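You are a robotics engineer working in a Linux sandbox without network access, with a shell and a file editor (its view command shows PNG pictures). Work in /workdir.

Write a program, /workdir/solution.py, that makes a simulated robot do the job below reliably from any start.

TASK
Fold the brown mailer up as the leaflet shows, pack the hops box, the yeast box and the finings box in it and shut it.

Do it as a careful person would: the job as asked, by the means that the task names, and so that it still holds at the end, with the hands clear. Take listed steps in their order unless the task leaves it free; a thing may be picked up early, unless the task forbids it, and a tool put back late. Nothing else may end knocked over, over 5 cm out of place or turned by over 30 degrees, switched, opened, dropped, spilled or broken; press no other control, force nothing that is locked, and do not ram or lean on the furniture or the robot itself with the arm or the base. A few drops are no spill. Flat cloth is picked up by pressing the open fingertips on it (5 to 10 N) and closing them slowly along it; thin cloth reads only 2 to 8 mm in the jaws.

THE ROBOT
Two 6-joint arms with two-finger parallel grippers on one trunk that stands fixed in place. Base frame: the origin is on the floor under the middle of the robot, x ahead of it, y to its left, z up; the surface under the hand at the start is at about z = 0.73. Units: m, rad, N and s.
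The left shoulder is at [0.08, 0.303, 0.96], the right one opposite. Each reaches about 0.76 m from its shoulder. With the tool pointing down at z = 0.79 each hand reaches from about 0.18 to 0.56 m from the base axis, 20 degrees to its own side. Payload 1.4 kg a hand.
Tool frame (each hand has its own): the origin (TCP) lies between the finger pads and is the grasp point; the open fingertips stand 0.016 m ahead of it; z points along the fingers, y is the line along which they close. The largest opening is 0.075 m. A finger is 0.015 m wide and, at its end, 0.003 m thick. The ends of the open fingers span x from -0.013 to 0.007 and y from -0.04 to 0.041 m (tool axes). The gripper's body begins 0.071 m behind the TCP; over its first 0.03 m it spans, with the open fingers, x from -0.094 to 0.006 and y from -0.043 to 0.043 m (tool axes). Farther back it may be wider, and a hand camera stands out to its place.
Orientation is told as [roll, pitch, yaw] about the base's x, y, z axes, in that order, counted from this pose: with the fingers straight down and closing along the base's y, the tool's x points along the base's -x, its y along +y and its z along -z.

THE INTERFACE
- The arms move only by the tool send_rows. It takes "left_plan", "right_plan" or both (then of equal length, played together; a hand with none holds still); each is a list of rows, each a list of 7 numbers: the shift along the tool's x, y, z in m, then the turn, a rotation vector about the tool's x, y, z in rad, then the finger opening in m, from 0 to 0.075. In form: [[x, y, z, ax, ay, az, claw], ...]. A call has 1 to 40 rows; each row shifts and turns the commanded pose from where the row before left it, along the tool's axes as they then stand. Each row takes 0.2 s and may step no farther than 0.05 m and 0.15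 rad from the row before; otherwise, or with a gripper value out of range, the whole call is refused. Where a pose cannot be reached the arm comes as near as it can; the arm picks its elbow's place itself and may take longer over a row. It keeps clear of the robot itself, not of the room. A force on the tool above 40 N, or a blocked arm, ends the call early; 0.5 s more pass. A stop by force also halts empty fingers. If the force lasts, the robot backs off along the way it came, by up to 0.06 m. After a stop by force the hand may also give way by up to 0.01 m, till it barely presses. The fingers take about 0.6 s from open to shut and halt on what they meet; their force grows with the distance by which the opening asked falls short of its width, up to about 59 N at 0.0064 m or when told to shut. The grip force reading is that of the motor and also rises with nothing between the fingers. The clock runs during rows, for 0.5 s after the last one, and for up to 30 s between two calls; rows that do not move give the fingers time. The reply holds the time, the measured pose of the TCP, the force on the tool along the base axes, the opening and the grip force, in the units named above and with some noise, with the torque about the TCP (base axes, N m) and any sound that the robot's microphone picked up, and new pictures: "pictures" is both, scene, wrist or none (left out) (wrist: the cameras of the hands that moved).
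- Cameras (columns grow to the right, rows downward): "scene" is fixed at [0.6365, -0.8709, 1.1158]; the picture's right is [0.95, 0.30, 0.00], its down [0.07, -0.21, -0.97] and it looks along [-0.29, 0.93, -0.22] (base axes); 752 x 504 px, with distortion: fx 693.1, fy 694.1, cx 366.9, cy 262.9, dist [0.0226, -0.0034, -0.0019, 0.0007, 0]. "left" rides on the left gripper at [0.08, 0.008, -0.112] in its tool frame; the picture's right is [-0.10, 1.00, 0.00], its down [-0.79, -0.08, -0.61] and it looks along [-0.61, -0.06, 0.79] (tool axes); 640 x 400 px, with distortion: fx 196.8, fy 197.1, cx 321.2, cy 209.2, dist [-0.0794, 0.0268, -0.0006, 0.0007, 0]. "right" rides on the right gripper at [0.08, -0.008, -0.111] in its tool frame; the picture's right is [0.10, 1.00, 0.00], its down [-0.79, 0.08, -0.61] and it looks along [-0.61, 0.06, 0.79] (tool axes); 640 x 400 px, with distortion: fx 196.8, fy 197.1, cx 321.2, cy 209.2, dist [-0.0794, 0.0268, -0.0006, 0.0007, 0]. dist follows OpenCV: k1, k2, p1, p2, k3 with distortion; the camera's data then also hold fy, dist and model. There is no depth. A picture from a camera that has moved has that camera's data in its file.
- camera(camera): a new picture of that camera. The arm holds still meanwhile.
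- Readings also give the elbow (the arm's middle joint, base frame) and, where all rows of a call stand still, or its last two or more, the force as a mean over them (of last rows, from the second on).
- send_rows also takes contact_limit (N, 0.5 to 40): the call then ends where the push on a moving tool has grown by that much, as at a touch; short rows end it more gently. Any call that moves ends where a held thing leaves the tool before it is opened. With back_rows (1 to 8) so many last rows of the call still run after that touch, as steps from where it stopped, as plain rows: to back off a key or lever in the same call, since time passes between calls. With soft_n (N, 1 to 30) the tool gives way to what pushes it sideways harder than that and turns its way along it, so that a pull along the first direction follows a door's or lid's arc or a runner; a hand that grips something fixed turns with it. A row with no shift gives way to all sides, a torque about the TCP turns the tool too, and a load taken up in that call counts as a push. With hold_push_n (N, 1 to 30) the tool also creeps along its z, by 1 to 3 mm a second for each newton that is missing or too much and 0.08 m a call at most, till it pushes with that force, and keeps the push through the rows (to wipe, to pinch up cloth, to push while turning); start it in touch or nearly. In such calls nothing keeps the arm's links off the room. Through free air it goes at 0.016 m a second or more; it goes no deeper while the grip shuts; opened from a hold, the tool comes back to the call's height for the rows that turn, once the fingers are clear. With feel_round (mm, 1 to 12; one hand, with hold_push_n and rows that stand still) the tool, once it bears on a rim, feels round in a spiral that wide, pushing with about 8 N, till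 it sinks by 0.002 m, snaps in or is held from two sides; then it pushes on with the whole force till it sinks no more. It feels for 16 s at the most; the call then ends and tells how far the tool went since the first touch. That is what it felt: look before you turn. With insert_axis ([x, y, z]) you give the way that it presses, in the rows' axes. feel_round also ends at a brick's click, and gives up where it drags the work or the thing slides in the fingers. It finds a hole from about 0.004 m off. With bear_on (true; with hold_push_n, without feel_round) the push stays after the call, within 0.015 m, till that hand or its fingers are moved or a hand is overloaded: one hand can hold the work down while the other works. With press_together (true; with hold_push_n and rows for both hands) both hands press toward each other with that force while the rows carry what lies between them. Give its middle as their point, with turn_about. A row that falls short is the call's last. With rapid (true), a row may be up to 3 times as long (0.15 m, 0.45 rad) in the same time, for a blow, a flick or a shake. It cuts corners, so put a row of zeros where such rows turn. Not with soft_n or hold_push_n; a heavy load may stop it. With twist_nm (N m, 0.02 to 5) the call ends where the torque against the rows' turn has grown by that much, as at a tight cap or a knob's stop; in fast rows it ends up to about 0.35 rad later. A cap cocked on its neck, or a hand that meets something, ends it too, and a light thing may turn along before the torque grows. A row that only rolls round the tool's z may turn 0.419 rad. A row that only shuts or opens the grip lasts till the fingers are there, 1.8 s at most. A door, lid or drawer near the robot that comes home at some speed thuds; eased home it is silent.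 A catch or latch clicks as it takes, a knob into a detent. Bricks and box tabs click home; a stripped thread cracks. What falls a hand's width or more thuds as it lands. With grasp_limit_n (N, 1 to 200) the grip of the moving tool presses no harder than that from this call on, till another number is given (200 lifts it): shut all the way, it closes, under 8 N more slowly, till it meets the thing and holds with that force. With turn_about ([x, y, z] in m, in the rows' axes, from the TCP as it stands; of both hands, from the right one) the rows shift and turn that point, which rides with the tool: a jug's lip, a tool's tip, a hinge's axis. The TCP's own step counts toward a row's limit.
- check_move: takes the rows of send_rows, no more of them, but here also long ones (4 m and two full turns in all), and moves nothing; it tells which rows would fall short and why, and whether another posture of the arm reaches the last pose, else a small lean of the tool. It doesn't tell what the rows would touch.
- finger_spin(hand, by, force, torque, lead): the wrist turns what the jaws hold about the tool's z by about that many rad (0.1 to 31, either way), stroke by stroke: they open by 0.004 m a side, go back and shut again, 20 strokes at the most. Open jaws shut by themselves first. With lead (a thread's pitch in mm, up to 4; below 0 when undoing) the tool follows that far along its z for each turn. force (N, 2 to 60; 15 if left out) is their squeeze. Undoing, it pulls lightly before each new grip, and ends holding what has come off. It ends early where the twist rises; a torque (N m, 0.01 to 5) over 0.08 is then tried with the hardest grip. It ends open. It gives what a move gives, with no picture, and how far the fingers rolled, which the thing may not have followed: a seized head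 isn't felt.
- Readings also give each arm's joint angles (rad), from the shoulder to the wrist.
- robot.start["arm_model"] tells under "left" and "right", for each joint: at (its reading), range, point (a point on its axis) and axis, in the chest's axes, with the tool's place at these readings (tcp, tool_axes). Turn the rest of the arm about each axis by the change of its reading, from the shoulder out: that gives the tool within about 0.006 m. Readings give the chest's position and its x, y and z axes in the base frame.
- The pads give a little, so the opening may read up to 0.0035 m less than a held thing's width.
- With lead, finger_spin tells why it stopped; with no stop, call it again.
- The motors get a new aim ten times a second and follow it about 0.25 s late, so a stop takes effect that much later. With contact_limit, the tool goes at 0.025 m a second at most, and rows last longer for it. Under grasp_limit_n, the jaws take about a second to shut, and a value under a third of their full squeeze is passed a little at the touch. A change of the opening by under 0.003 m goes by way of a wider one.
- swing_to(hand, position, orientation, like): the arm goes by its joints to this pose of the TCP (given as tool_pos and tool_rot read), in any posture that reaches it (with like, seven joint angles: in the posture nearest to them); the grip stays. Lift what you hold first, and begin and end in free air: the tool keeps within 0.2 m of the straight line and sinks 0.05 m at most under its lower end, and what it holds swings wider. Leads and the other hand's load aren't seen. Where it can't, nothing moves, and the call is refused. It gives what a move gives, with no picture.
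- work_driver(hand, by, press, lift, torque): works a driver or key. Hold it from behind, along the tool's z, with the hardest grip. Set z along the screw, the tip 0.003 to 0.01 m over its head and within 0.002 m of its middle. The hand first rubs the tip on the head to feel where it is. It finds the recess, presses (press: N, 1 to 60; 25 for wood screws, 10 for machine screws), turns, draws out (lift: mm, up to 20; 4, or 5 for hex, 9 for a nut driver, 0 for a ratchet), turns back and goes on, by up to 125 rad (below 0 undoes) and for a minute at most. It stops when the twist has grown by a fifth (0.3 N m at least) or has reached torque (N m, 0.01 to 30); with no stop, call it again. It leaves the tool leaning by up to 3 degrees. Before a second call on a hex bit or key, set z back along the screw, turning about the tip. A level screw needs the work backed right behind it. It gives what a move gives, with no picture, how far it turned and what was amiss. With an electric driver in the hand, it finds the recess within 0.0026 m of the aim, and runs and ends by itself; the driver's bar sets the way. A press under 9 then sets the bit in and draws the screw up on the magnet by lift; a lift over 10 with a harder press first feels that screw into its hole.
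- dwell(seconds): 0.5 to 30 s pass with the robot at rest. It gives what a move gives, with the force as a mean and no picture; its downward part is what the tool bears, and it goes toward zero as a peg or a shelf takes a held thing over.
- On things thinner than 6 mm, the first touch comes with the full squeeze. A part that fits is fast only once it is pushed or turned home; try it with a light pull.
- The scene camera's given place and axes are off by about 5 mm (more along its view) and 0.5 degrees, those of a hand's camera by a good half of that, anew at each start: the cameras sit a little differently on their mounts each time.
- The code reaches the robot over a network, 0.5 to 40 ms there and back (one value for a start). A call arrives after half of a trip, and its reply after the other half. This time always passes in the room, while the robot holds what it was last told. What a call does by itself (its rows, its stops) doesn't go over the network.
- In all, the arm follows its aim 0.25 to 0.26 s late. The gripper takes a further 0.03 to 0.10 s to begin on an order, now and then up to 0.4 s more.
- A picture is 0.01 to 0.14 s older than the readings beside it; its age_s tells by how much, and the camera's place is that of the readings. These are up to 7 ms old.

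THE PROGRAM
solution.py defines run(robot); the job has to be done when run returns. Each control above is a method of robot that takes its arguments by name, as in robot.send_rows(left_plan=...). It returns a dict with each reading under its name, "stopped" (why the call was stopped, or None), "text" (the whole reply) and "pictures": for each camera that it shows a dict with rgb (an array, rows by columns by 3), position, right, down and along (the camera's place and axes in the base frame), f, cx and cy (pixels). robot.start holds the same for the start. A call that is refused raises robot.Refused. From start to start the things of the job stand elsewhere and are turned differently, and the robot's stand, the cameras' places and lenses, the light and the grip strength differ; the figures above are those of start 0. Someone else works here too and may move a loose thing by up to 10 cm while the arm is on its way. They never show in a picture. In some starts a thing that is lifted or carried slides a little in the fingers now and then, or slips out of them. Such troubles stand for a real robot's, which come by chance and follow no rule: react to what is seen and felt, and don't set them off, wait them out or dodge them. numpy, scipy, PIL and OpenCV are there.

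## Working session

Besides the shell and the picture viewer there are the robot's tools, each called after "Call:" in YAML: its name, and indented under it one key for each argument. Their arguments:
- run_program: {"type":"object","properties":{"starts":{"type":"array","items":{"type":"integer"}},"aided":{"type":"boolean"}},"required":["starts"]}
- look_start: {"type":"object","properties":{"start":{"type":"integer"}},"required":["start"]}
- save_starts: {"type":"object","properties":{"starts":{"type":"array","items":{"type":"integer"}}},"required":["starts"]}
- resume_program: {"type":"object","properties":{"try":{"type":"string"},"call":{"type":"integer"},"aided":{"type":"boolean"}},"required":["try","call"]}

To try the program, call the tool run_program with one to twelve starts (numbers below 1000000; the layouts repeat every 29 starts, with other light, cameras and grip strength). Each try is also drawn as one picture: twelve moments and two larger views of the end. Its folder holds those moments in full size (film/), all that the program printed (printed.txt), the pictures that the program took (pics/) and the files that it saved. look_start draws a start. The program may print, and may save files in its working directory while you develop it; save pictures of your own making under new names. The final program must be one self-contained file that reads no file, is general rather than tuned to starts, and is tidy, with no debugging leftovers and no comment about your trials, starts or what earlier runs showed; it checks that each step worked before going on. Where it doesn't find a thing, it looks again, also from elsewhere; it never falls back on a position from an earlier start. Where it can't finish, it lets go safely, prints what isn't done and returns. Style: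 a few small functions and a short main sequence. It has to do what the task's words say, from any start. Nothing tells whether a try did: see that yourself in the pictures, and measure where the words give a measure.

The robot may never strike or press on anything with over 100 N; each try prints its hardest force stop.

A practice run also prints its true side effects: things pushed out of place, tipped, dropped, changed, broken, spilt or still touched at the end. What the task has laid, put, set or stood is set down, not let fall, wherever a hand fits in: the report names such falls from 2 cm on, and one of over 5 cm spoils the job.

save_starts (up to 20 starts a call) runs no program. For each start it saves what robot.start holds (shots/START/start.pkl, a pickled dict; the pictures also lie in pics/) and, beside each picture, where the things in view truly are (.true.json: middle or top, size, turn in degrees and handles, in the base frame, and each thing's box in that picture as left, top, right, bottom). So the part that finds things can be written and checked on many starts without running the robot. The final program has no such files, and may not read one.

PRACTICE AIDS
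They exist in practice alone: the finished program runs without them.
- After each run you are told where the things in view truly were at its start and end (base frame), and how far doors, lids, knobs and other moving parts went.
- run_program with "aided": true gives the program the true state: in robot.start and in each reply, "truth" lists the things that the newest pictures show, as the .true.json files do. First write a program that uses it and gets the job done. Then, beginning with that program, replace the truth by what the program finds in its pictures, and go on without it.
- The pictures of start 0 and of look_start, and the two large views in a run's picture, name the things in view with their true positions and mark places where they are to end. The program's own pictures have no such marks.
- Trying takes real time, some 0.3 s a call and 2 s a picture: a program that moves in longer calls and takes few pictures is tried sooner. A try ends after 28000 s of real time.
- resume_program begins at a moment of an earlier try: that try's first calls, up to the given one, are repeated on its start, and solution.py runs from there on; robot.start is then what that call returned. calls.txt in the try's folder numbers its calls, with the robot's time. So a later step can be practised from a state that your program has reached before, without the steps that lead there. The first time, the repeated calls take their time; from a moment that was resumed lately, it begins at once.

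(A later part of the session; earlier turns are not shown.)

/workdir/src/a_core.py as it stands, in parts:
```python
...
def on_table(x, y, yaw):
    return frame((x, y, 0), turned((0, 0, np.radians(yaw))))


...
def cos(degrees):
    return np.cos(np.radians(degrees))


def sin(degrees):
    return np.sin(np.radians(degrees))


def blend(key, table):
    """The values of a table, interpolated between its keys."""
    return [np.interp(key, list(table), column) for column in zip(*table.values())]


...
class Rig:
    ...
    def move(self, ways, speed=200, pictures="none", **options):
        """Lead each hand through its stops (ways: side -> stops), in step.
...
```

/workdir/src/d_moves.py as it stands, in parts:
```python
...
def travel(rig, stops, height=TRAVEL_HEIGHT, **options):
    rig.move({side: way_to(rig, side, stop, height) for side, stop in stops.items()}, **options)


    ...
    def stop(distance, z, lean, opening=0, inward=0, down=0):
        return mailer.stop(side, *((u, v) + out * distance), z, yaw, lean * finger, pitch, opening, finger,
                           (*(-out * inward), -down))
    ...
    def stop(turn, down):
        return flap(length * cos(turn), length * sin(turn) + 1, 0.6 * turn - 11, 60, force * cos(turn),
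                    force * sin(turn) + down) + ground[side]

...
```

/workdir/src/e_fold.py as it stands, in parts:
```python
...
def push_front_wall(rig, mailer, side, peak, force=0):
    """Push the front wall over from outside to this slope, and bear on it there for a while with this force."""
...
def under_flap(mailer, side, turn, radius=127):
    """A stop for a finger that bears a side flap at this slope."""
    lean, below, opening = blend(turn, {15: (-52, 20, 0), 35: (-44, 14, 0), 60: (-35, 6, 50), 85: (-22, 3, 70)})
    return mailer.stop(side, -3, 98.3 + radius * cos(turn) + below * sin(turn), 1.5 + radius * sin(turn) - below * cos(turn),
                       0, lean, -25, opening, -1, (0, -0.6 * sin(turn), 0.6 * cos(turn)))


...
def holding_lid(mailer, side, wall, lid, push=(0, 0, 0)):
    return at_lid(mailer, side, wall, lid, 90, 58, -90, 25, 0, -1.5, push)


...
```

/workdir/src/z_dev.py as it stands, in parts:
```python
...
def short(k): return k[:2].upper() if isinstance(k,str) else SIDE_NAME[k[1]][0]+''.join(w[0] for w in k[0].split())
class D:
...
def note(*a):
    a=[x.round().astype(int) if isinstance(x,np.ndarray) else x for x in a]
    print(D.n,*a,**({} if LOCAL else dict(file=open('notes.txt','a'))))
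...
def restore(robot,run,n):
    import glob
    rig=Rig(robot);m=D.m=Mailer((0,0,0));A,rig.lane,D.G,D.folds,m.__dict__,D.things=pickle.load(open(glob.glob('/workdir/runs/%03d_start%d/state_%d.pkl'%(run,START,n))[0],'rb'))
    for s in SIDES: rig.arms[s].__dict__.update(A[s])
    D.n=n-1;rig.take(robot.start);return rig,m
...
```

```bash
cd /workdir; grep -n -i "tab" dev/sim.py | head; cat src/a_core.py
```

```text
39:    return mujoco.MjModel.from_xml_string('<mujoco><compiler angle="radian"/><option timestep="0.001" integrator="implicitfast" cone="elliptic" impratio="10" noslip_iterations="2"><flag multiccd="enable"/></option><default><geom solref="0.003 1" solimp="0.98 0.999 0.0005"/></default><asset>%s</asset><worldbody><geom name="table" type="plane" size="2 2 1" contype="4" conaffinity="3" priority="1" friction="%f"/>%s</worldbody><equality><joint joint1="Lf1" joint2="Lf-1" solref="0.003 1"/><joint joint1="Rf1" joint2="Rf-1" solref="0.003 1"/></equality></mujoco>'%(''.join(A),OPT.get('tab',.4),B))
90:                    if g[0][0] in 'LR' or not ('table' in g or len(s.latched)==2 and ('ear' in g[0] or g[0]=='base' and g[1] in BOXES)): mujoco.mj_contactForce(m,d,k,c6);now[':'.join(g)]=now.get(':'.join(g),0)+c6[0]
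"""Fold the brown mailer, pack the three boxes in it and shut it.

Lengths are in mm and angles in degrees, except for joints (rad). The mailer's own axes are
u (toward the lid), v (to the left) and z (up from the table), from the middle of its base.
A side is +1 for left and -1 for right; most moves are written for the left and mirrored.
"""
import re
from contextlib import suppress
from functools import cached_property
from itertools import product

import cv2
import numpy as np
from scipy.ndimage import map_coordinates
from scipy.spatial.distance import cdist
from scipy.spatial.transform import Rotation

LEFT, RIGHT = SIDES = (1, -1)
SIDE_NAME = {LEFT: "left", RIGHT: "right"}
TABLE_HEIGHT = 730.0


class Trouble(Exception):
    """A step that could not be brought to its end."""


class Interrupted(Trouble):
    """A move that was stopped, or a grip that caught nothing; the step may be tried again."""


# ---------------------------------------------------------------- geometry

def frame(origin=(0, 0, 0), axes=np.eye(3)):
    matrix = np.eye(4)
    matrix[:3, :3], matrix[:3, 3] = axes, origin
    return matrix


def turned(vector):
    return cv2.Rodrigues(np.asarray(vector, float))[0]


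def nudge(six):
    """The frame of a shift (first three numbers) and a rotation vector (last three)."""
    return frame(six[:3], turned(six[3:]))


def on_table(x, y, yaw):
    return frame((x, y, 0), turned((0, 0, np.radians(yaw))))


def carry(matrix, points):
    return np.asarray(points, float) @ matrix[:3, :3].T + matrix[:3, 3]


def difference(start, end):
    """Shift and rotation vector that lead from one frame to another, in the axes of the first."""
    step = np.linalg.inv(start) @ end
    return np.r_[step[:3, 3], Rotation.from_matrix(step[:3, :3]).as_rotvec()]


def cos(degrees):
    return np.cos(np.radians(degrees))


def sin(degrees):
    return np.sin(np.radians(degrees))


def blend(key, table):
    """The values of a table, interpolated between its keys."""
    return [np.interp(key, list(table), column) for column in zip(*table.values())]


def sample(image, spots):
    """The values of an image at these spots (column, row)."""
    if image.ndim == 3:
        return np.stack([sample(layer, spots) for layer in np.moveaxis(image, 2, 0)], -1)
    return map_coordinates(image, [spots[..., 1], spots[..., 0]], order=1, mode="nearest")


def in_mm(position):
    """A position as the robot tells it, in mm and counted from the table top."""
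    return np.asarray(position, float) * 1000 - (0, 0, TABLE_HEIGHT)


# ---------------------------------------------------------------- arms

FINGERS_DOWN = np.diag([-1.0, 1.0, -1.0])
TIP_TO_TCP = frame((0, 0, -16))
WRIST_TO_TIP = np.array([44, 0, 182.5])
CAMERA_END = (100, 0, -135)
HAND_PARTS = (((10, 37, 0), (-70, 35, -87), (12, 50, -45), (8, 60, -87)),
              ((8, 0, -85), (8, 60, -85), (-10, 60, -140), (-10, 0, -140)))
CHEST_CORNER = (195, 392, 150)
JOINT_LOW = np.array([-2.583, -1.536, 0.78, -1.536, 0.035, -2.059])
JOINT_HIGH = np.array([3.019, 2.059, 3.054, 1.536, 3.107, 2.059])
STIFFNESS = np.array([300, 300, 300, 20, 20, 10]) * 1000
FRICTION_LAG = np.array([0.5, 3, 1.5, 8, 7.5, 11]) / 1000
# Errors of an arm: joint offsets, place of its foot, place of its camera, sag and backlash.
TRIM_USUAL = np.r_[np.zeros(18), 4, 2, 8, 4, 2, 2, -1.3, -1, 0, -2.2, -2.1, -3.5] / 1000
TRIM_SPREAD = np.r_[0.02, 0.015, 0.015, [0.04] * 3, 12, 8, 6, 0.006, 0.006, 1e-4, [3] * 3, [0.006] * 3,
                    [0.008] * 4, [0.002] * 2, [0.001] * 6]


def hand_axes(yaw, lean, pitch):
    """Yaw turns the jaws, lean tilts the pads, and pitch swings the fingers in the pads' plane."""
    return Rotation.from_euler("ZXY", (yaw, lean, pitch), degrees=True).as_matrix() @ FINGERS_DOWN


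def hand_frame(stop):
    """The fingertips' frame at a stop: x, y, z, yaw, lean, pitch, opening and the push (N) along x, y, z."""
    return frame(stop[:3], hand_axes(*stop[3:6]))


def opened(stop, opening):
    return np.r_[stop[:6], opening, stop[7:]]


def at_height(stop, z):
    """The same stop at another height, in free air."""
    return np.r_[stop[:2], z, stop[3:7], 0, 0, 0]


class Arm:
    """Kinematics of one arm, with the errors of its readings."""

    def __init__(self, side, reply):
        self.side, self.name = side, SIDE_NAME[side]
        self.foot = frame((60, 300 * side, 960 - TABLE_HEIGHT))
        self.trim = TRIM_USUAL.copy()
        self.drive = np.zeros(6)
        self.table_tint, self.way_back = None, []
        self.read(reply)
        self.restart(self.opening)

    def forward(self, q):
        """The fingertips' frame at these joint angles, seen from the arm's foot."""
        links = (((0, 0, 0), (0, 0, -self.side * q[0])), ((20, 0, 0), (0, q[1], 0)),
                 ((0, 0, 264), (0, q[2], 0)), ((-60, 0, 245), (0, q[3], 0)),
                 ((0, 0, 74), (self.side * (np.pi / 2 - q[4]), 0, 0)), ((0, 0, 0), (0, 0, -self.side * q[5])))
        place, axes = np.zeros(3), np.eye(3)
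        for offset, rotation in links:
            place, axes = place + axes @ offset, axes @ turned(rotation)
        return frame(place + axes @ WRIST_TO_TIP, axes)

    def inverse(self, tip):
        """The joint angles for a fingertip frame that is given from the arm's foot."""
        wrist, fingers, up = carry(tip, -WRIST_TO_TIP), tip[:3, 2], np.array([0, 0, 1.0])
        heading = np.arctan2(wrist[1], wrist[0])
        out = np.array([np.cos(heading), np.sin(heading), 0])
        sideways = np.arcsin(np.clip(fingers @ np.cross(up, out), -1, 1))
        dip = np.arctan2(fingers @ out, fingers[2]) % (2 * np.pi)
        reach, height = wrist @ out - 20 - 74 * np.sin(dip), wrist[2] - 74 * np.cos(dip)
        upper, fore, kink = 264, np.hypot(60, 245), np.arctan2(60, 245)
        bend = np.arccos(np.clip((reach ** 2 + height ** 2 - upper ** 2 - fore ** 2) / (2 * upper * fore), -1, 0.95))
        shoulder = np.arctan2(reach, height) - np.arctan2(fore * np.sin(bend), upper + fore * np.cos(bend))
        unrolled = out * np.cos(dip) - up * np.sin(dip)
        roll = np.arctan2(np.cross(unrolled, tip[:3, 0]) @ fingers, unrolled @ tip[:3, 0])
        return np.array([-self.side * heading, shoulder, bend + kink, dip - shoulder - bend - kink,
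                         np.pi / 2 + self.side * sideways, -self.side * roll])

    @staticmethod
    def joint_errors(q, drive, trim):
        dip = q[1] + q[2] + q[3]
        load = np.array([np.sin(q[1]), np.sin(q[1] + q[2]), np.sin(dip), -np.cos(q[4]) * np.cos(dip)])
        sag = trim[18:22] * load + np.r_[0, 0, trim[22:24]] * np.tanh(25 * load)
        return trim[:6] + np.r_[0, sag, 0] + trim[24:] * drive

    def true_tip(self, q, drive, trim):
        return self.foot @ nudge(trim[6:12]) @ self.forward(q + self.joint_errors(q, drive, trim))

    def joints_for(self, stop):
        """The joint readings at which the fingertips truly are at a stop."""
        q = self.inverse(np.linalg.inv(self.foot @ nudge(self.trim[6:12])) @ hand_frame(stop))
        return q - self.joint_errors(q, self.drive, self.trim)

    def give(self, q, push):
        """How far the soft joints give when the fingertips push with this force."""
        if not push.any():
            return 0
        levers = np.array([self.forward(q + step)[:3, 3] for step in np.eye(6) / 1000]) - self.forward(q)[:3, 3]
        return levers * 1000 @ push / STIFFNESS

    def room(self, stop):
        """How far (rad) the joints stay from their limits at a stop, and the camera (dm) from the robot's chest."""
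        q = self.joints_for(stop)
        camera = carry(hand_frame(stop), CAMERA_END)
        return min(*(q - JOINT_LOW), *(JOINT_HIGH - q), (np.abs(camera) - CHEST_CORNER).max() / 100)

    def read(self, reply):
        axes = Rotation.from_euler("xyz", reply[self.name + "_tool_rot"]).as_matrix() @ FINGERS_DOWN
        self.told = frame(in_mm(reply[self.name + "_tool_pos"]), axes) @ np.linalg.inv(TIP_TO_TCP)
        self.q = self.inverse(np.linalg.inv(self.foot) @ self.told)
        self.opening = reply[self.name + "_gripper_width"] * 1000
        self.force = reply[self.name + "_ft_force"]

    @property
    def tip(self):
        return self.true_tip(self.q, self.drive, self.trim)

    def standing(self, opening):
        """The stop at which the hand now is."""
        angles = Rotation.from_matrix(self.tip[:3, :3] @ FINGERS_DOWN).as_euler("ZXY", degrees=True)
        return np.r_[self.tip[:3, 3], angles, opening, 0, 0, 0]

    def restart(self, opening):
        """Count the next rows from where the arm stands."""
        self.stop, self.aim, self.sent = self.standing(opening), self.q, self.told @ TIP_TO_TCP
        self.adrift, self.behind = True, False

    def step(self, stop):
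        """The row that leads on toward a stop, aimed ahead by what the push and the joints' friction take."""
        turn = self.joints_for(stop) - self.aim
        haste = max(1, np.abs(turn).max() / 0.16)
        q, self.drive = self.aim + turn / haste, np.clip(self.drive + turn / 0.004, -1, 1)
        target = self.foot @ self.forward(q + FRICTION_LAG * self.drive + self.give(q, stop[7:])) @ TIP_TO_TCP
        step = difference(self.sent, target)
        rows = max(1, np.linalg.norm(step[:3]) / 49, np.linalg.norm(step[3:]) / 0.148)
        self.stop, self.aim, self.sent, self.behind = stop, q, self.sent @ nudge(step / rows), haste * rows > 1
        return np.r_[step[:3] / rows / 1000, step[3:] / rows, np.clip(stop[6], 0, 75) / 1000].tolist()


class Picture:
    """A picture, with the camera's place as well as it is known."""

    def __init__(self, data, arm=None):
        self.rgb, self.arm = np.asarray(data["rgb"]), arm
        self.lens = np.array([[data["f"], 0, data["cx"]], [0, data.get("fy", data["f"]), data["cy"]], [0, 0, 1.0]])
        self.distortion = np.array(data.get("dist", np.zeros(5)), float)
        self.mount = frame(in_mm(data["position"]), np.array([data["right"], data["down"], data["along"]]).T)
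        if arm:
            self.mount = np.linalg.inv(arm.told) @ self.mount
            self.q, self.drive, self.opening = arm.q, arm.drive, arm.opening

    @cached_property
    def logs(self):
        return np.log(cv2.GaussianBlur(self.rgb.astype(np.float32), (0, 0), 0.7) + 6)

    @cached_property
    def edges(self):
        return Edges(self)

    @cached_property
    def hand_mask(self):
        """The pixels that the camera's own open hand covers."""
        mask = np.zeros(self.rgb.shape[:2], np.uint8)
        for part, side in product(HAND_PARTS, SIDES):
            cv2.fillConvexPoly(mask, cv2.convexHull(np.int32(self.project(self.mount, np.multiply(part, (1, side, 1))))), 1)
        return mask

    def camera(self, trim=None):
        if not self.arm:
            return self.mount
        trim = self.arm.trim if trim is None else trim
        return self.arm.true_tip(self.q, self.drive, trim) @ self.mount @ nudge(trim[12:18])

    def project(self, camera, points):
        seen = (points - camera[:3, 3]) @ camera[:3, :3]
        depth = np.maximum(seen[..., 2], 1.0)
        x, y = seen[..., 0] / depth, seen[..., 1] / depth
        k1, k2, p1, p2, k3 = self.distortion
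        r = np.minimum(x * x + y * y, 6.0)
        gain = 1 + r * (k1 + r * (k2 + r * k3))
        x, y = x * gain + 2 * p1 * x * y + p2 * (r + 2 * x * x), y * gain + p1 * (r + 2 * y * y) + 2 * p2 * x * y
        return np.stack([x, y], -1) * np.diag(self.lens)[:2] + self.lens[:2, 2]

    def shows(self, pixels, border=4):
        return ((pixels > border) & (pixels < np.array(self.rgb.shape[1::-1]) - 1 - border)).all(-1)


class Rig:
    """Both arms and the cameras. The lane is the y along which the mailer is worked on."""

    def __init__(self, robot):
        self.robot, self.reply = robot, robot.start
        self.arms = {side: Arm(side, robot.start) for side in SIDES}
        self.lane, self.clicks = 0, 0

    def take(self, reply):
        self.reply = reply
        self.clicks += reply["text"].count("click")
        for arm in self.arms.values():
            arm.read(reply)

    def pictures(self):
        arms = {arm.name: arm for arm in self.arms.values()}
        return [Picture(data, arms.get(name)) for name, data in self.reply["pictures"].items()]

    def path(self, ways, speed):
        """The hands' stops for each row of a move."""
        starts = [self.arms[side].stop for side in ways]
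        for ends in zip(*ways.values()):
            legs = np.abs(np.subtract(ends, starts))
            rows = np.maximum(np.linalg.norm(legs[:, :3], axis=1) / (0.2 * speed), legs[:, 3:6].sum(1) / 7)
            for share in np.linspace(0, 1, int(max(rows + legs[:, 7:] @ (0.3, 0.3, 0.1))) + 2)[1:]:
                yield [opened(a + (b - a) * share, b[6]) for a, b in zip(starts, ends)]
            starts = ends

    def move(self, ways, speed=200, pictures="none", **options):
        """Lead each hand through its stops (ways: side -> stops), in step.

        A move is taken up again where it ends because card gave way between the jaws or a hand fell a little short."""
        arms, path = [self.arms[side] for side in ways], list(self.path(ways, speed))
        while path:
            plans, done = {arm.name + "_plan": [] for arm in arms}, [0]
            while done[-1] < len(path) and len(done) <= 40:
                for arm, stop in zip(arms, path[done[-1]]):
                    plans[arm.name + "_plan"].append(arm.step(stop))
                done.append(done[-1] + (not any(arm.behind for arm in arms)))
            self.take(self.robot.send_rows(pictures=pictures if done[-1] == len(path) else "none", **plans, **options))
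            slipped, short = (words in self.reply["text"] for words in ("left the tool", "out of reach"))
            cut = re.search(r"row (\d+).*(left the tool|short by)", self.reply["text"])
            passed = max(done[int(cut[1]) if cut else -1], short)
            for arm in self.arms.values() if self.reply["stopped"] else arms * short:
                arm.restart(arm.stop[6])
            if self.reply["stopped"] and not slipped:
                raise Interrupted("an arm was stopped")
            lack = max(np.linalg.norm(arm.tip[:3, 3] - stop[:3]) for arm, stop in zip(arms, path[passed - 1]))
            if short and lack > 30 and pictures != "wrist":
                raise Interrupted("a hand cannot get there")
            path = path[passed:]

    def swing(self, side, stop):
        """Go to a stop in free air by the joints; this also fixes the pose that rows count from."""
        arm = self.arms[side]
        arm.adrift, arm.behind = False, True
        while arm.behind:
            arm.step(opened(stop, arm.stop[6]))
        position = (arm.sent[:3, 3] + (0, 0, TABLE_HEIGHT)) / 1000
        angles = Rotation.from_matrix(arm.sent[:3, :3] @ FINGERS_DOWN).as_euler("xyz")
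        self.take(self.robot.swing_to(hand=arm.name, position=position.tolist(), orientation=angles.tolist()))

    def wait(self, seconds):
        self.take(self.robot.dwell(seconds=seconds))
```

View /workdir/v/a.png

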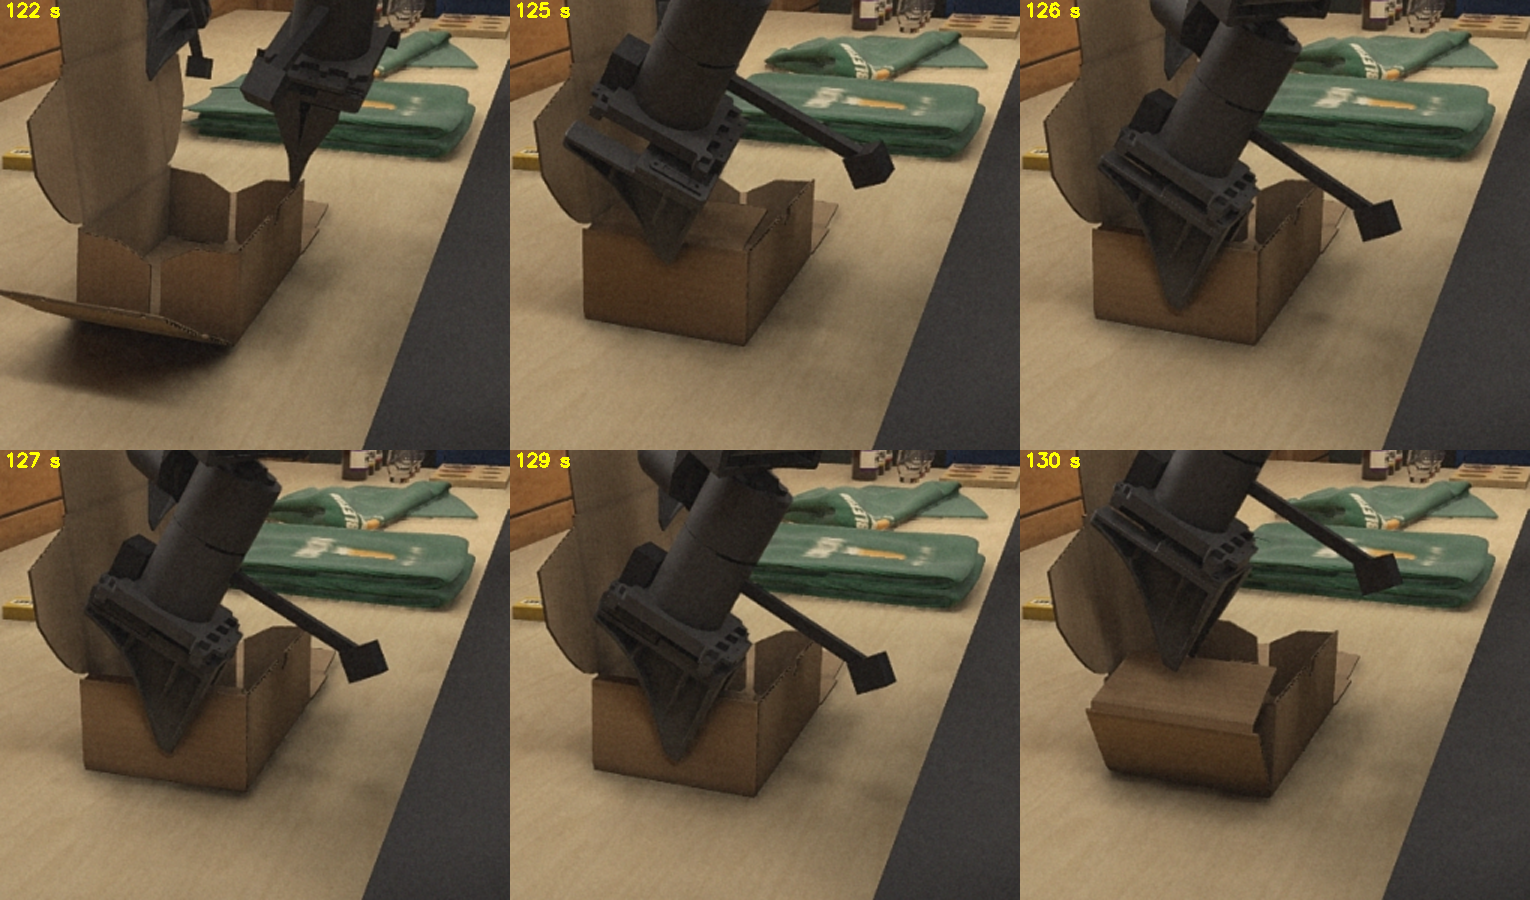

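```bash
cd /workdir && cat dev/x28.py; cat src/d_moves.py; sed -n '/^class Mailer/,/^class /p' src/b_card.py | head -70; W=200 ./nt 076_start52 | grep -n -B6 -A6 -i "stop"
```

```text
def trial(robot):
    rig,m=restore(robot,67,71)
    attempt(rig,m,{"front": (76, 96)}, stand_front_wall, RIGHT)
    for side in (RIGHT, LEFT):
        ears = {(name, side): SQUARE for name in ("back ear", "front ear")}
        achieve(rig, m, "the ears do not stay in", ears, fold_ears, side)
    for side in SIDES:
        build_side(rig, m, side)


# ---------------------------------------------------------------- basic moves

TRAVEL_HEIGHT = 130
# Places from which the hands look at the mailer: u, v, z, yaw, lean and pitch of the left one.
VIEWS = ((-70, 200, 190, -50, 0, -35), (-30, 190, 230, -80, 0, -15), (-40, 230, 230, -25, -15, -15))


def way_to(rig, side, stop, height=TRAVEL_HEIGHT):
    """Stops that lead up, across and down to a stop."""
    now = rig.arms[side].stop
    return [at_height(now, max(now[2], height)), at_height(stop, max(stop[2], height)), stop]


def travel(rig, stops, height=TRAVEL_HEIGHT, **options):
    rig.move({side: way_to(rig, side, stop, height) for side, stop in stops.items()}, **options)


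def rest_stop(rig, side):
    return Mailer((0, rig.lane, 0)).stop(side, 330, 290, 170, -35, 0, -10, 75)


def check_grip(rig, side, least=0.8, most=7):
    if not least < rig.arms[side].opening < most:
        raise Interrupted("the jaws do not hold what they should")


def let_go(rig):
    """Put back a box that is being carried, open the jaws and draw each hand back along its fingers."""
    for side, arm in rig.arms.items():
        with suppress(Interrupted):
            if arm.way_back and arm.opening > 25:
                rig.move({side: [at_height(arm.stop, max(arm.stop[2], 100)), *arm.way_back]}, speed=80)
        here, arm.way_back = arm.standing(min(arm.opening + 30, 75)), []
        back = np.r_[carry(hand_frame(here), (0, 0, -110 * (here[2] < 185))), here[3:]]
        with suppress(Interrupted):
            rig.move({side: [here] * 3 + [back]}, speed=100, grasp_limit_n=200)


def across(mailer, side, u, v, yaw=0, finger=1, pitch=-15):
    """Stops for a finger that works across the crease at (u, v): so far out from it, so high, leaning so."""
    out = hand_axes(yaw, 0, 0)[:2, 1] * finger

    def stop(distance, z, lean, opening=0, inward=0, down=0):
        return mailer.stop(side, *((u, v) + out * distance), z, yaw, lean * finger, pitch, opening, finger,
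                           (*(-out * inward), -down))
    return stop


def land(rig, stops, height=TRAVEL_HEIGHT):
    """Set the fingertips down at these stops; how much higher than expected each hand feels its ground."""
    travel(rig, {side: at_height(stop, stop[2] + 10) for side, stop in stops.items()}, height)
    hovering = {side: rig.arms[side].force[2] for side in stops}
    for depth in (0.5, 2.5, 4.5, 6.5):
        rig.move({side: [np.r_[at_height(stops[side], stops[side][2] - depth)[:7], 0, 0, -4]] for side in hovering}, speed=20)
        hovering = {side: force for side, force in hovering.items() if rig.arms[side].force[2] < force + 3}
    return {side: np.eye(10)[2] * (rig.arms[side].tip[2, 3] - stop[2]) for side, stop in stops.items()}


def lift_edge(rig, side, flap, length, hold, angle=44, force=10):
    """Bend a flap up off the table by friction on its edge, while the other hand holds the card down."""
    def stop(turn, down):
        return flap(length * cos(turn), length * sin(turn) + 1, 0.6 * turn - 11, 60, force * cos(turn),
                    force * sin(turn) + down) + ground[side]

    ground = land(rig, {side: flap(length + 3, 1, -11, 70), -side: hold})
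    rig.move({side: [flap(length - 3, 1, -11, 60, 3, 6) + ground[side], stop(0, 7)], -side: [hold + ground[-side]] * 2})
    rig.move({side: [stop(0, down) for down in (5, 3, 1, -1)]
              + [stop(turn, -1) for turn in (2, 5, *np.linspace(9, angle, 7))]}, speed=30)  #D lifted
    rig.move({side: [flap(length, length * sin(angle), -11, 70), flap(length + 15, length * sin(angle), -11, 70)]})


def hold_down(rig, side, hold, height=TRAVEL_HEIGHT):
    rig.move({side: [hold + land(rig, {side: hold}, height)[side]]})


def bear_on(rig, side, push):
    """Push on in a line from where the fingertips are, harder and harder, till the hand feels this force."""
    arm = rig.arms[side]
    start = arm.tip[:3, 3]
    for share in (0.4, 0.8, 0.8, 0.9, 1, 1.1, 1.2, 1.3):
        reached = start + push * (push @ (arm.tip[:3, 3] - start)) / (push @ push)
        rig.move({side: [np.r_[reached, arm.stop[3:7], share * push]] * 3}, speed=30)  #D bear
        if np.linalg.norm(arm.force) > np.linalg.norm(push):
            break


def look(rig, mailer, goal=None, sides=SIDES):
    """Find the mailer anew. The goal holds the folds that were worked on, with the angles they should be within."""
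    goal = goal or {}
    springy = [name for name in ("back", "lid", "front") if mailer.folds["back"] > 10 and mailer.folds[name]]
    ranges = {name: (mailer.folds[name] - 20, mailer.folds[name] + 20) for name in springy}
    ranges |= {name: (min(low, -4), high + 26) for name, (low, high) in goal.items()}
    hoped = Mailer(mailer.place, mailer.folds | {name: np.mean(limits) for name, limits in goal.items()})
    anchor = Mailer((np.clip(mailer.place[0], 340, 420), np.clip(mailer.place[1], -80, 80), 0))
    pictures = []
    for view in VIEWS:
        rig.move({side: way_to(rig, side, anchor.stop(side, *view, 75), 100) for side in sides}, pictures="wrist")
        pictures += rig.pictures()
        for side in sides:
            arm = rig.arms[side]
            if arm.adrift or np.linalg.norm(arm.tip[:3, 3] - arm.stop[:3]) > 4:
                rig.swing(side, anchor.stop(side, *view))
        for reach in (40, 144):
            found = max((track(pictures, guess, ranges, reach) for guess in (hoped, mailer)[:1 + bool(goal)]),
                        key=lambda option: merit(pictures, option))
            met, expected = support(pictures, found)
            if met > 0.55 * expected:
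                mailer.place, mailer.folds = found.place, found.folds
                report(mailer, met / expected, ranges)  #D
                return
    raise Trouble("the mailer is not to be seen")


def attempt(rig, mailer, goal, step, *arguments):
    """Try a step and look at the outcome; by how many degrees the folds then miss their goal."""
    try:
        step(rig, mailer, *arguments)
    except Interrupted:
        note("interrupted", step.__name__)  #D
        let_go(rig)
    look(rig, mailer, goal)
    return max((abs(mailer.folds[name] - np.clip(mailer.folds[name], *goal[name])) for name in goal), default=0)


def achieve(rig, mailer, complaint, goal, step, *arguments, tries=3):
    """Try a step till the folds are within their goal; at the last try, close to it will do."""
    if all(attempt(rig, mailer, goal, step, *arguments) > leeway for leeway in [0] * (tries - 1) + [6]):
        raise Trouble(complaint)
class Mailer:
    """Where the mailer lies (x, y, yaw) and how far each crease is folded."""

    def __init__(self, place, folds=None):
        self.place = np.array(place, float)
        self.folds = dict(folds or dict.fromkeys(PANELS, 0.0))

    def frames(self):
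        """For each panel, the frame that takes it from the flat blank to where it is."""
        frames = {None: on_table(*self.place)}
        for name, (parent, crease, way, _) in PANELS.items():
            axes = turned(np.radians(self.folds[name]) * np.array([way[1], -way[0], 0]))
            pivot = np.array([*crease, 1.5])
            frames[name] = frames[parent] @ frame(pivot - axes @ pivot, axes)
        del frames[None]
        return frames

    def rims(self):
        """Points on the panels' rims, with the outward direction and the face's normal at each."""
        parts = [(carry(matrix, RIMS[name][0]), RIMS[name][1] @ matrix[:3, :3].T,
                  np.tile(matrix[:3, 2], (len(RIMS[name][0]), 1))) for name, matrix in self.frames().items()]
        return [np.concatenate(column) for column in zip(*parts)]

    def hit(self, eye, points):
        """How far beyond each point the ray from the eye first meets card."""
        nearest = np.full(len(points), np.inf)
        for name, matrix in self.frames().items():
            start, rays = carry(np.linalg.inv(matrix), eye), (points - eye) @ matrix[:3, :3]
            reach = (1.5 - start[2]) / (rays[:, 2] + 1e-9)
            spots = start + rays * reach[:, None]
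            met = (reach > 0) & (spots @ HULLS[name][:, :3].T < HULLS[name][:, 3] + 0.5).all(1)
            nearest[met] = np.minimum(nearest, reach)[met]
        return (nearest - 1) * np.linalg.norm(points - eye, axis=1)

    def stop(self, side, u, v, z, yaw=0, lean=0, pitch=0, opening=0, finger=0, push=(0, 0, 0)):
        """A stop for a hand, given for the left side in the mailer's axes and mirrored for the right.

        With finger +1 or -1 the place is that of the pad on the hand's +y or -y side."""
        middle = np.array([u, v, z]) - hand_axes(yaw, lean, pitch)[:, 1] * finger * opening / 2
        place = carry(on_table(*self.place), middle * (1, side, 1))
        force = on_table(*self.place)[:3, :3] @ np.multiply(push, (1, side, 1))
        return np.r_[place, self.place[2] + yaw * side, lean * side, pitch, opening, force]

    def stop_on(self, side, folds, point, angles, opening=0, finger=0, push=(0, 0, 0)):
        """A stop that is given on the flat blank and goes along with the last of these folded panels."""
        folds = {name if name in PANELS else (name, LEFT): angle for name, angle in folds.items()}
        panel = Mailer((0, 0, 0), dict.fromkeys(PANELS, 0) | folds).frames()[list(folds)[-1]]
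        axes = panel[:3, :3] @ hand_axes(*angles) @ FINGERS_DOWN
        return self.stop(side, *carry(panel, point), *Rotation.from_matrix(axes).as_euler("ZXY", degrees=True),
                         opening, finger, push)


# ---------------------------------------------------------------- seeing the card

class Edges:
11-38 set l e[-1 0 2] w47 F2 g24 m [0 0 0] 
12-41 look t122 0.90 [286 -13 -3] err [0 0 0] 
13-45 lifted l e[-4 0 -3] w60 F13 g2 r e[-6 -3 -3] w0 F28 g33 m [1 0 0] lw=38
14-47 look t138 0.89 [285 -14 -4] err [-1 0 0] lw 10
15-52 under l e[-2 3 -2] w50 F3 g1 r e[-4 -5 -1] w66 F29 g0 m [ 1 0 -1] lw=25
16-53 pinched r e[-3 -4 0] w66 F29 g0 m [ 2 0 -1] BA=49 LI=12 lw=16
17:56 # stopped in row 1 (right hand): the force on the tool passed its limit at 48 N 
18-56 interrupted stand_back_wall
19-61 look t171 0.80 [282 -12 -2] BA 15 LI -1
20-66 under l e[-4 0 0] w50 F5 g0 r e[-5 -4 0] w65 F28 g0 m [ 0 -1 0] BA=15 lw=16
21-67 pinched r e[-4 -4 0] w65 F28 g0 m [1 0 0] BA=50 LI=12 lw=16
22-71 over r e[-5 -2 0] w65 F15 g0 m [-3 1 1] LI=-32 lw=-16
23-75 look t217 0.81 [289 -12 -4] err [0 0 0] BA 76 LI -11
--
86-208 finings [361 -49 2] err [0 0 0] [366 7 1]
87-210 yeast [ 385 -401 -16] err [ 1 -1 1] [ 385 -400 5 -17 0 -25 68]
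88-215 set r e[-2 -2 0] w43 F3 g22 m [ 1 -1 0] FR=89 BA=91 LI=-14 lt=80 li=100 rt=80 ri=100
89-218 look t694 0.78 [366 7 1] err [-1 0 0] BA 86 LI -7(+7) FR 89
90-219 yeast [359 3 0] err [-1 1 0] [366 7 1]
91-222 wings pinched r e[-3 1 -2] w2 F7 g50 m [-2 0 -1] BA=91 LI=-12 lt=80 li=100 lw=11 rt=80 ri=100 rw=9
92:223 # stopped in row 21 (left hand): the arm was blocked (arm near the other arm)
93-223 interrupted shut_lid
94-228 look t723 0.73 [385 12 -10] BA 89 LI -4 FR 90 TU -2 lw 43 rw 39
95-230 wings pinched r e[ 0 -1 0] w2 F2 g50 m [ 0 0 -1] BA=91 LI=-8 lt=80 li=100 lw=55 rt=80 ri=100 rw=50
96-231 # left hand out of reach, row 16 (row 16: the arm would meet the other arm; short by 0.003 m and 0.052 rad) / right hand out of reach, row 16 (row 16: the arm would meet the other arm; short by 0.
97-232 # left hand out of reach, row 1 (row 1: the arm would meet the other arm; short by 0.011 m and 0.087 rad)
98-233 # left hand out of reach, row 1 (row 1: the arm would meet the other arm; short by 0.009 m and 0.052 rad)
```

```bash
cd /workdir && W=220 ./nt 076_start52 | sed -n '/^219/,$p'; cat src/g_shut.py
cat > dev/x29.py <<'E'
def allf(tag,side=1):
    a=D.rig.arms[side];M=np.linalg.inv(on_table(*D.place))
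    note('   ',tag,(M@a.tip)[:3,3],'w%.0f'%a.opening,np.array(a.force),' '.join('%s=%.1f%s'%(short(k),D.folds[k],'' if k in D.seen else '?') for k in ('front','back',('front ear',side),('back ear',side),('outer',side),('top',side),('inner',side))))
def trial(robot):
    rig,mailer=restore(robot,76,119);side=1
    push_front_wall(rig, mailer, side, 93)
    back = mailer.folds["back"]
    lack = holding_lid(mailer, -side, np.clip(160 - 0.8 * back, 90, 96), 90) - holding_lid(mailer, -side, back, 90)
    rig.move({-side: [rig.arms[-side].stop + lack]}, speed=30)
    def on_inner_wall(turn):
        lean, opening, radius = blend(turn, {110: (-20, 70, 52), 150: (-16, 70, 46), 180: (-20, 58, 37),
                                             200: (-14, 51, 42), 225: (-7, 43, 48), 250: (0, 30, 55)})
        return mailer.stop(side, -3, 91.3 + radius * cos(turn) + 2 * sin(turn), 70.5 + radius * sin(turn) - 3 * cos(turn),
                           0, lean, -28, opening, -1, (0, -1.5 * max(sin(turn), 0), 2 * cos(turn)))
    travel(rig, {side: under_flap(mailer, side, 20, 175)}, 100)
    rig.move({side: [under_flap(mailer, side, turn) for turn in np.linspace(20, 95, 9)]
              + [on_inner_wall(turn) for turn in (110, 130, 150, 170)]}, speed=90,pictures='both');allf('raised')
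    for turn in np.linspace(185, 248, 8):
        rig.move({side: [on_inner_wall(turn)]}, speed=50,pictures='both');allf('%.0f'%turn)
E
./mk x29
```

```text
219 yeast [359 3 0] err [-1 1 0] [366 7 1]
222 wings pinched r e[-3 1 -2] w2 F7 g50 m [-2 0 -1] BA=91 LI=-12 lt=80 li=100 lw=11 rt=80 ri=100 rw=9
223 # stopped in row 21 (left hand): the arm was blocked (arm near the other arm)
223 interrupted shut_lid
228 look t723 0.73 [385 12 -10] BA 89 LI -4 FR 90 TU -2 lw 43 rw 39
230 wings pinched r e[ 0 -1 0] w2 F2 g50 m [ 0 0 -1] BA=91 LI=-8 lt=80 li=100 lw=55 rt=80 ri=100 rw=50
231 # left hand out of reach, row 16 (row 16: the arm would meet the other arm; short by 0.003 m and 0.052 rad) / right hand out of reach, row 16 (row 16: the arm would meet the other arm; short by 0.003 m 
232 # left hand out of reach, row 1 (row 1: the arm would meet the other arm; short by 0.011 m and 0.087 rad)
233 # left hand out of reach, row 1 (row 1: the arm would meet the other arm; short by 0.009 m and 0.052 rad)
234 # left hand out of reach, row 2 (row 2: the arm would meet the other arm; short by 0.004 m and 0.052 rad)
235 # left hand out of reach, row 1 (row 1: the arm would meet the other arm; short by 0.008 m and 0.087 rad)
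236 lowered r e[-14 -10 -10] w2 F6 g51 m [-4 -6 -2] tilt 1 FR=89 LI=46 TU=-8 lt=80 li=100 lw=93 rt=80 ri=100 rw=89
238 eased r e[-11 -4 -8] w2 F3 g50 m [ 1 -3 -1] tilt 1 FR=89 LI=36 TU=-6 lt=80 li=100 lw=90 rt=80 ri=100 rw=88
239 left wing r e[-10 -7 -7] w20 F4 g0 m [ 4 -2 1] tilt 1 FR=89 LI=36 TU=-4 lt=80 li=100 lw=88 rt=80 ri=100 rw=88
241 wing held r e[-10 -7 -13] w64 F6 g18 m [-3 -4 -2] FR=89 LI=36 TU=-5 lt=80 li=100 lw=90 rt=80 ri=100 rw=88
242 left wing l e[3 2 1] w20 F5 g0 r e[-10 -7 -13] w64 F6 g16 m [-4 -5 -1] FR=89 BA=91 LI=36 lt=80 lw=88 rt=80 ri=100 rw=89
244 tuck l e[-1 6 0] w38 F9 g1 r e[-10 -7 -14] w64 F6 g21 m [-2 -4 -2] FR=89 LI=37 TU=138 lt=80 li=100 lw=88 rt=80 ri=100 rw=88
247 alone l e[-5 3 -2] w38 F1 g2 r e[-1 -5 3] w75 F6 g0 m [-2 -5 -4] FR=89 BA=91 LI=36 TU=132 lt=80 li=100 lw=88 rt=80 ri=100 rw=88
248 lid l e[4 2 2] w43 F5 g3 m [-2 -6 -3] FR=89 BA=91 LI=69 TU=122 lt=80 li=100 lw=89 rt=80 ri=100 rw=89
250 pressed l e[9 1 2] w70 F9 g0 m [-6 -6 -2] FR=89 BA=91 LI=91 TU=88 lt=80 li=100 lw=89 rt=80 ri=100 rw=89
252 free l e[ 4 1 -1] w70 F3 g0 m [-6 -6 -2] FR=89 BA=91 LI=91 TU=88 lt=80 li=100 lw=89 rt=80 ri=100 rw=89
255 look t813 0.87 [393 -4 -2] BA 90 LI 93 FR 89 TU 84 lw 75 rw 75


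# ---------------------------------------------------------------- shutting

HALF_SHUT = 33


def on_wing(mailer, side, lid, wing=None, off=0, opening=0, force=0):
    """A stop for jaws on a wing's front corner, or so far off it, for these folds of lid and wing."""
    folds = dict(back=90, lid=lid, wing=wing or min(mailer.folds["wing", side] + 10, 88))
    return mailer.stop_on(side, folds, (210 + 0.77 * off, 127 + 0.64 * off, 1.5), (0, -90, 54), opening, push=(0, 0, -force))


def tuck_wings(rig, mailer):
    """Take both wings in the jaws, turn them in and lower the lid till they are between the side walls."""
    lid = mailer.folds["lid"] + mailer.folds["back"] - 90
    travel(rig, {side: on_wing(mailer, side, lid, off=60, opening=60) for side in SIDES})
    rig.move({side: [on_wing(mailer, side, lid, opening=opening) for opening in (60, 30, 0, 0, 0, 0)] for side in SIDES},
             speed=100, grasp_limit_n=200)  #D wings pinched
    for side in SIDES:
        check_grip(rig, side)
    mailer.place = np.array([SHUTTING_X, rig.lane, 0.0])
    steps = ((-8, None), (-8, 50), (-3, 75), (3, 94), (12, 94), (20, 94), (30, 94), (42, 94))
    if min(mailer.folds["wing", side] for side in SIDES) > 68:
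        steps = ((lid, 94), (30, 94), (42, 94))
    rig.move({side: [on_wing(mailer, side, lid, force=-2)] + [on_wing(mailer, side, *step, force=3) for step in steps]
              for side in SIDES}, speed=60)  #D lowered
    rig.wait(6)
    rig.move({side: [on_wing(mailer, side, HALF_SHUT, 90, force=3)] for side in SIDES}, speed=60)  #D eased
    mailer.folds |= {"back": 90, "lid": HALF_SHUT, ("wing", LEFT): 88, ("wing", RIGHT): 88}


def leave_wing(rig, mailer, side):
    steps = [(HALF_SHUT, 88, 0, opening) for opening in (0, 20, 20, 20)] + [(HALF_SHUT, 88, 38, 20), (30, 50, 52, 20)]
    rig.move({side: [on_wing(mailer, side, *step) for step in steps]})  #D left wing


def around_wing(mailer, side, lean=-90, opening=62, off=0, force=0):
    """A stop for jaws with the half shut lid on one pad, or so far off it, and the edge of its wing on the other."""
    return mailer.stop_on(side, dict(back=90, lid=HALF_SHUT), (202, 72, -off), (0, lean, 20), opening, 1, (0, 0, -force))


def hold_by_wing(rig, mailer, side):
    """Take the half shut lid and its wing between the jaws."""
    travel(rig, {side: around_wing(mailer, side, -108, 75, 20)})
    rig.move({side: [around_wing(mailer, side, lean, 75) for lean in (-106, -100, -90)]
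              + [opened(around_wing(mailer, side, force=force), 50) for force in (0, 0, 0, 0, 7)]},
             speed=60, grasp_limit_n=20)  #D wing held
    check_grip(rig, side, 56, 68)


def release_wing(rig, mailer, side):
    rig.move({side: [around_wing(mailer, side, lean, 75) for lean in (-90, -90, -100, -106)]
              + [around_wing(mailer, side, -108, 75, 20), rest_stop(rig, side)]})  #D alone


def astride_tuck(mailer, side, lid, tuck, along, lean, gap, on_flap=0, on_top=0):
    """A stop with one finger so far along the tuck flap and the other a gap off the lid, and the push on each."""
    opening = np.clip((along * sin(tuck) + 1.5 * (1 - cos(tuck)) + gap) / cos(lid - lean), 30, 75)
    u = 61.4 - 119.7 * sin(lid) - along * sin(lid + tuck) + 1.5 * cos(lid + tuck)
    z = 70.5 + 119.7 * cos(lid) + along * cos(lid + tuck) + 1.5 * sin(lid + tuck)
    push = (-on_flap * cos(lid + tuck) - on_top * cos(lid), 0, -on_flap * sin(lid + tuck) - on_top * sin(lid))
    return mailer.stop(side, u, 32, z, -90, lean, -30, opening, -1, push)


def fold_tuck(rig, mailer, side):
    """Push the tuck flap over till it lies between the jaws with the lid."""
    steps = ((-3, 51, -15, 20, 0), (14, 51, -15, 20, 4), (27, 50, -15, 20, 4.5), (40, 50, -12, 20, 4.5), (55, 49, -3, 20, 4.5),
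             (70, 48, 8, 20, 4.5), (90, 46, 12, 12, 5), (110, 44, 10, 6, 5), (121, 43, 8, 4, 5), (132, 42, 8, 0, 5))
    travel(rig, {side: astride_tuck(mailer, side, HALF_SHUT, -25, 52, -8, 20)}, 240)
    rig.move({side: [astride_tuck(mailer, side, HALF_SHUT, *step) for step in steps]}, speed=60)  #D tuck
    rig.wait(6)
    rig.move({side: [astride_tuck(mailer, side, HALF_SHUT, 130, 42, 8, 0, 0, 1)]})


def on_top(mailer, side, lid, lean=0, opening=70, force=2):
    return mailer.stop(side, 61.4 - 88 * sin(lid) + 1.5 * cos(lid), 32, 72 + 88 * cos(lid), -90, lean, -30, opening, 1, (0, 0, -force))


def lower_lid(rig, mailer, side):
    """Lower the lid between the jaws till the tuck flap is behind the front wall."""
    steps = ((44, 129, 41, 17), (55, 128, 40, 26), (66, 122, 37, 30), (71, 108, 30, 24))
    rig.move({side: [astride_tuck(mailer, side, *step, 0, 0, 3) for step in steps]}, speed=60)  #D lid
    rig.move({side: [on_top(mailer, side, 72, 12, 55), on_top(mailer, side, 76, 3, 65)]}, speed=40)


def shut_lid(rig, mailer, side):
    """Turn the wings in, then the tuck flap, and press the lid down; a lid that is nearly shut is only pressed."""
    if mailer.folds["lid"] < 48:
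        tuck_wings(rig, mailer)
        leave_wing(rig, mailer, -side)
        hold_by_wing(rig, mailer, -side)
        leave_wing(rig, mailer, side)
        fold_tuck(rig, mailer, side)
        release_wing(rig, mailer, -side)
        lower_lid(rig, mailer, side)
    else:
        travel(rig, {side: on_top(mailer, side, 60, force=0), -side: rest_stop(rig, -side)}, 170)
    rig.move({side: [on_top(mailer, side, 84), on_top(mailer, side, 92, force=3)]}, speed=40)  #D pressed
    rig.wait(8)
    rig.move({side: [on_top(mailer, side, 84, force=0), at_height(on_top(mailer, side, 84), 140)]}, speed=60)  #D free


def shut(rig, mailer):
    """Shut the lid till neither it nor its flaps are seen to stand out."""
    flaps = dict.fromkeys(["lid", "tuck", ("wing", LEFT), ("wing", RIGHT)], (84, 96))
    for _ in range(3):
        attempt(rig, mailer, flaps, shut_lid, LEFT)
        if mailer.folds["lid"] > 85 and min(mailer.folds[name] for name in flaps) > 55:
            return
    raise Trouble("the lid does not stay shut")
```

Call:
resume_program:
  try: "076_start51"
  call: 119
  aided: true

```text
start 51: the program ran to its end; ended at 449 s after 14 calls; force stops 0; side effects: refill box lid is still touched; refill box right dust is still touched; refill box left side is still touched; refill box left inner is still touched; picture: runs/077_start51/film.png
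truly, at the start (base frame, m): brown mailer middle [0.355, -0.037, 0.731], turned -65.0 degrees; hops box middle [0.389, 0.232, 0.738], turned -90.0 degrees; brown mailer inside top [0.358, -0.035, 0.733], turned -65.0 degrees; yeast box middle [0.677, -0.275, 0.738], turned 59.0 degrees; finings box middle [0.557, -0.277, 0.738], turned 79.0 degrees; brown mailer left outer wall middle [0.298, 0.084, 0.731], turned to 0.0 degrees (shut 90.0, open 0.0); brown mailer right front ear middle [0.321, -0.188, 0.731], turned to -0.0 degrees (shut 90.0, open 0.0); brown mailer left wall top middle [0.282, 0.118, 0.731], turned to 0.0 degrees (shut 90.0, open 0.0); brown mailer left inner wall middle [0.266, 0.152, 0.731], turned to 0.0 degrees (shut 90.0, open 0.0); brown mailer left back ear middle [0.388, 0.114, 0.731], turned to 0.0 degrees (shut 90.0, open 0.0); brown mailer right wall top middle [0.427, -0.191, 0.731], turned to 0.0 degrees (shut 90.0, open 0.0); brown mailer right outer wall middle [0.411, -0.157, 0.731], turned to 0.0 degrees (shut 90.0, open 0.0); brown mailer right inner wall middle [0.443, -0.225, 0.731], turned to 0.0 degrees (shut 90.0, open 0.0); brown mailer left front ear middle [0.217, 0.034, 0.731], turned to -0.0 degrees (shut 90.0, open 0.0); brown mailer front wall middle [0.268, -0.078, 0.731], turned to 0.0 degrees (shut 90.0, open 0.0); brown mailer back wall middle [0.442, 0.004, 0.731], turned to -0.0 degrees (shut 90.0, open 0.0)
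truly, at the end (base frame, m): brown mailer middle [0.365, 0.012, 0.731], turned -90.0 degrees; hops box middle [0.633, 0.241, 0.738], turned -7.0 degrees; yeast box middle [0.654, -0.257, 0.738], turned 8.0 degrees; finings box middle [0.557, -0.277, 0.738], turned 79.0 degrees; brown mailer left inner wall middle [0.365, 0.09, 0.768], turned to 59.1 degrees (shut 90.0, open 0.0); brown mailer left outer wall middle [0.365, 0.11, 0.766], turned to 90.1 degrees (shut 90.0, open 0.0); brown mailer left front ear middle [0.331, 0.106, 0.765], turned to 92.1 degrees (shut 90.0, open 0.0); brown mailer left wall top middle [0.365, 0.107, 0.8], turned to 98.4 degrees (shut 90.0, open 0.0); brown mailer right lid wing middle [0.434, -0.101, 0.86], turned to 0.0 degrees (shut 90.0, open 0.0); brown mailer lid middle [0.434, 0.012, 0.86], turned to -9.0 degrees (shut 90.0, open 0.0); brown mailer tuck flap middle [0.446, 0.012, 0.95], turned to 0.9 degrees (shut 90.0, open 0.0); brown mailer front wall middle [0.303, 0.012, 0.766], turned to 89.0 degrees (shut 90.0, open 0.0); brown mailer back wall middle [0.426, 0.012, 0.766], turned to 91.1 degrees (shut 90.0, open 0.0); brown mailer left lid wing middle [0.434, 0.125, 0.86], turned to -1.5 degrees (shut 90.0, open 0.0); brown mailer right back ear middle [0.399, -0.083, 0.764], turned to 89.3 degrees (shut 90.0, open 0.0); brown mailer right front ear middle [0.331, -0.082, 0.765], turned to 92.7 degrees (shut 90.0, open 0.0)
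truly, parts that move: brown mailer left outer wall turns from 90 (shut) to 0 (open) degrees: 0 at the start, 0 to 90.3 on the way, 90.1 at the end; brown mailer right front ear turns from 90 (shut) to 0 (open) degrees: -0 at the start, -32.1 to 157.9 on the way, 92.7 at the end; brown mailer left wall top turns from 90 (shut) to 0 (open) degrees: 0 at the start, 0 to 98.4 on the way, 98.4 at the end; brown mailer left inner wall turns from 90 (shut) to 0 (open) degrees: 0 at the start, 0 to 59.1 on the way, 59.1 at the end; brown mailer left back ear turns from 90 (shut) to 0 (open) degrees: 0 at the start, -3.2 to 153.9 on the way, 89.9 at the end; brown mailer right wall top turns from 90 (shut) to 0 (open) degrees: 0 at the start, -0.6 to 0.4 on the way, 0.1 at the end; brown mailer right outer wall turns from 90 (shut) to 0 (open) degrees: 0 at the start, -0.7 to 7.6 on the way, 0.7 at the end; brown mailer right inner wall turns from 90 (shut) to 0 (open) degrees: 0 at the start, 0 to 0.6 on the way, 0.3 at the end
```

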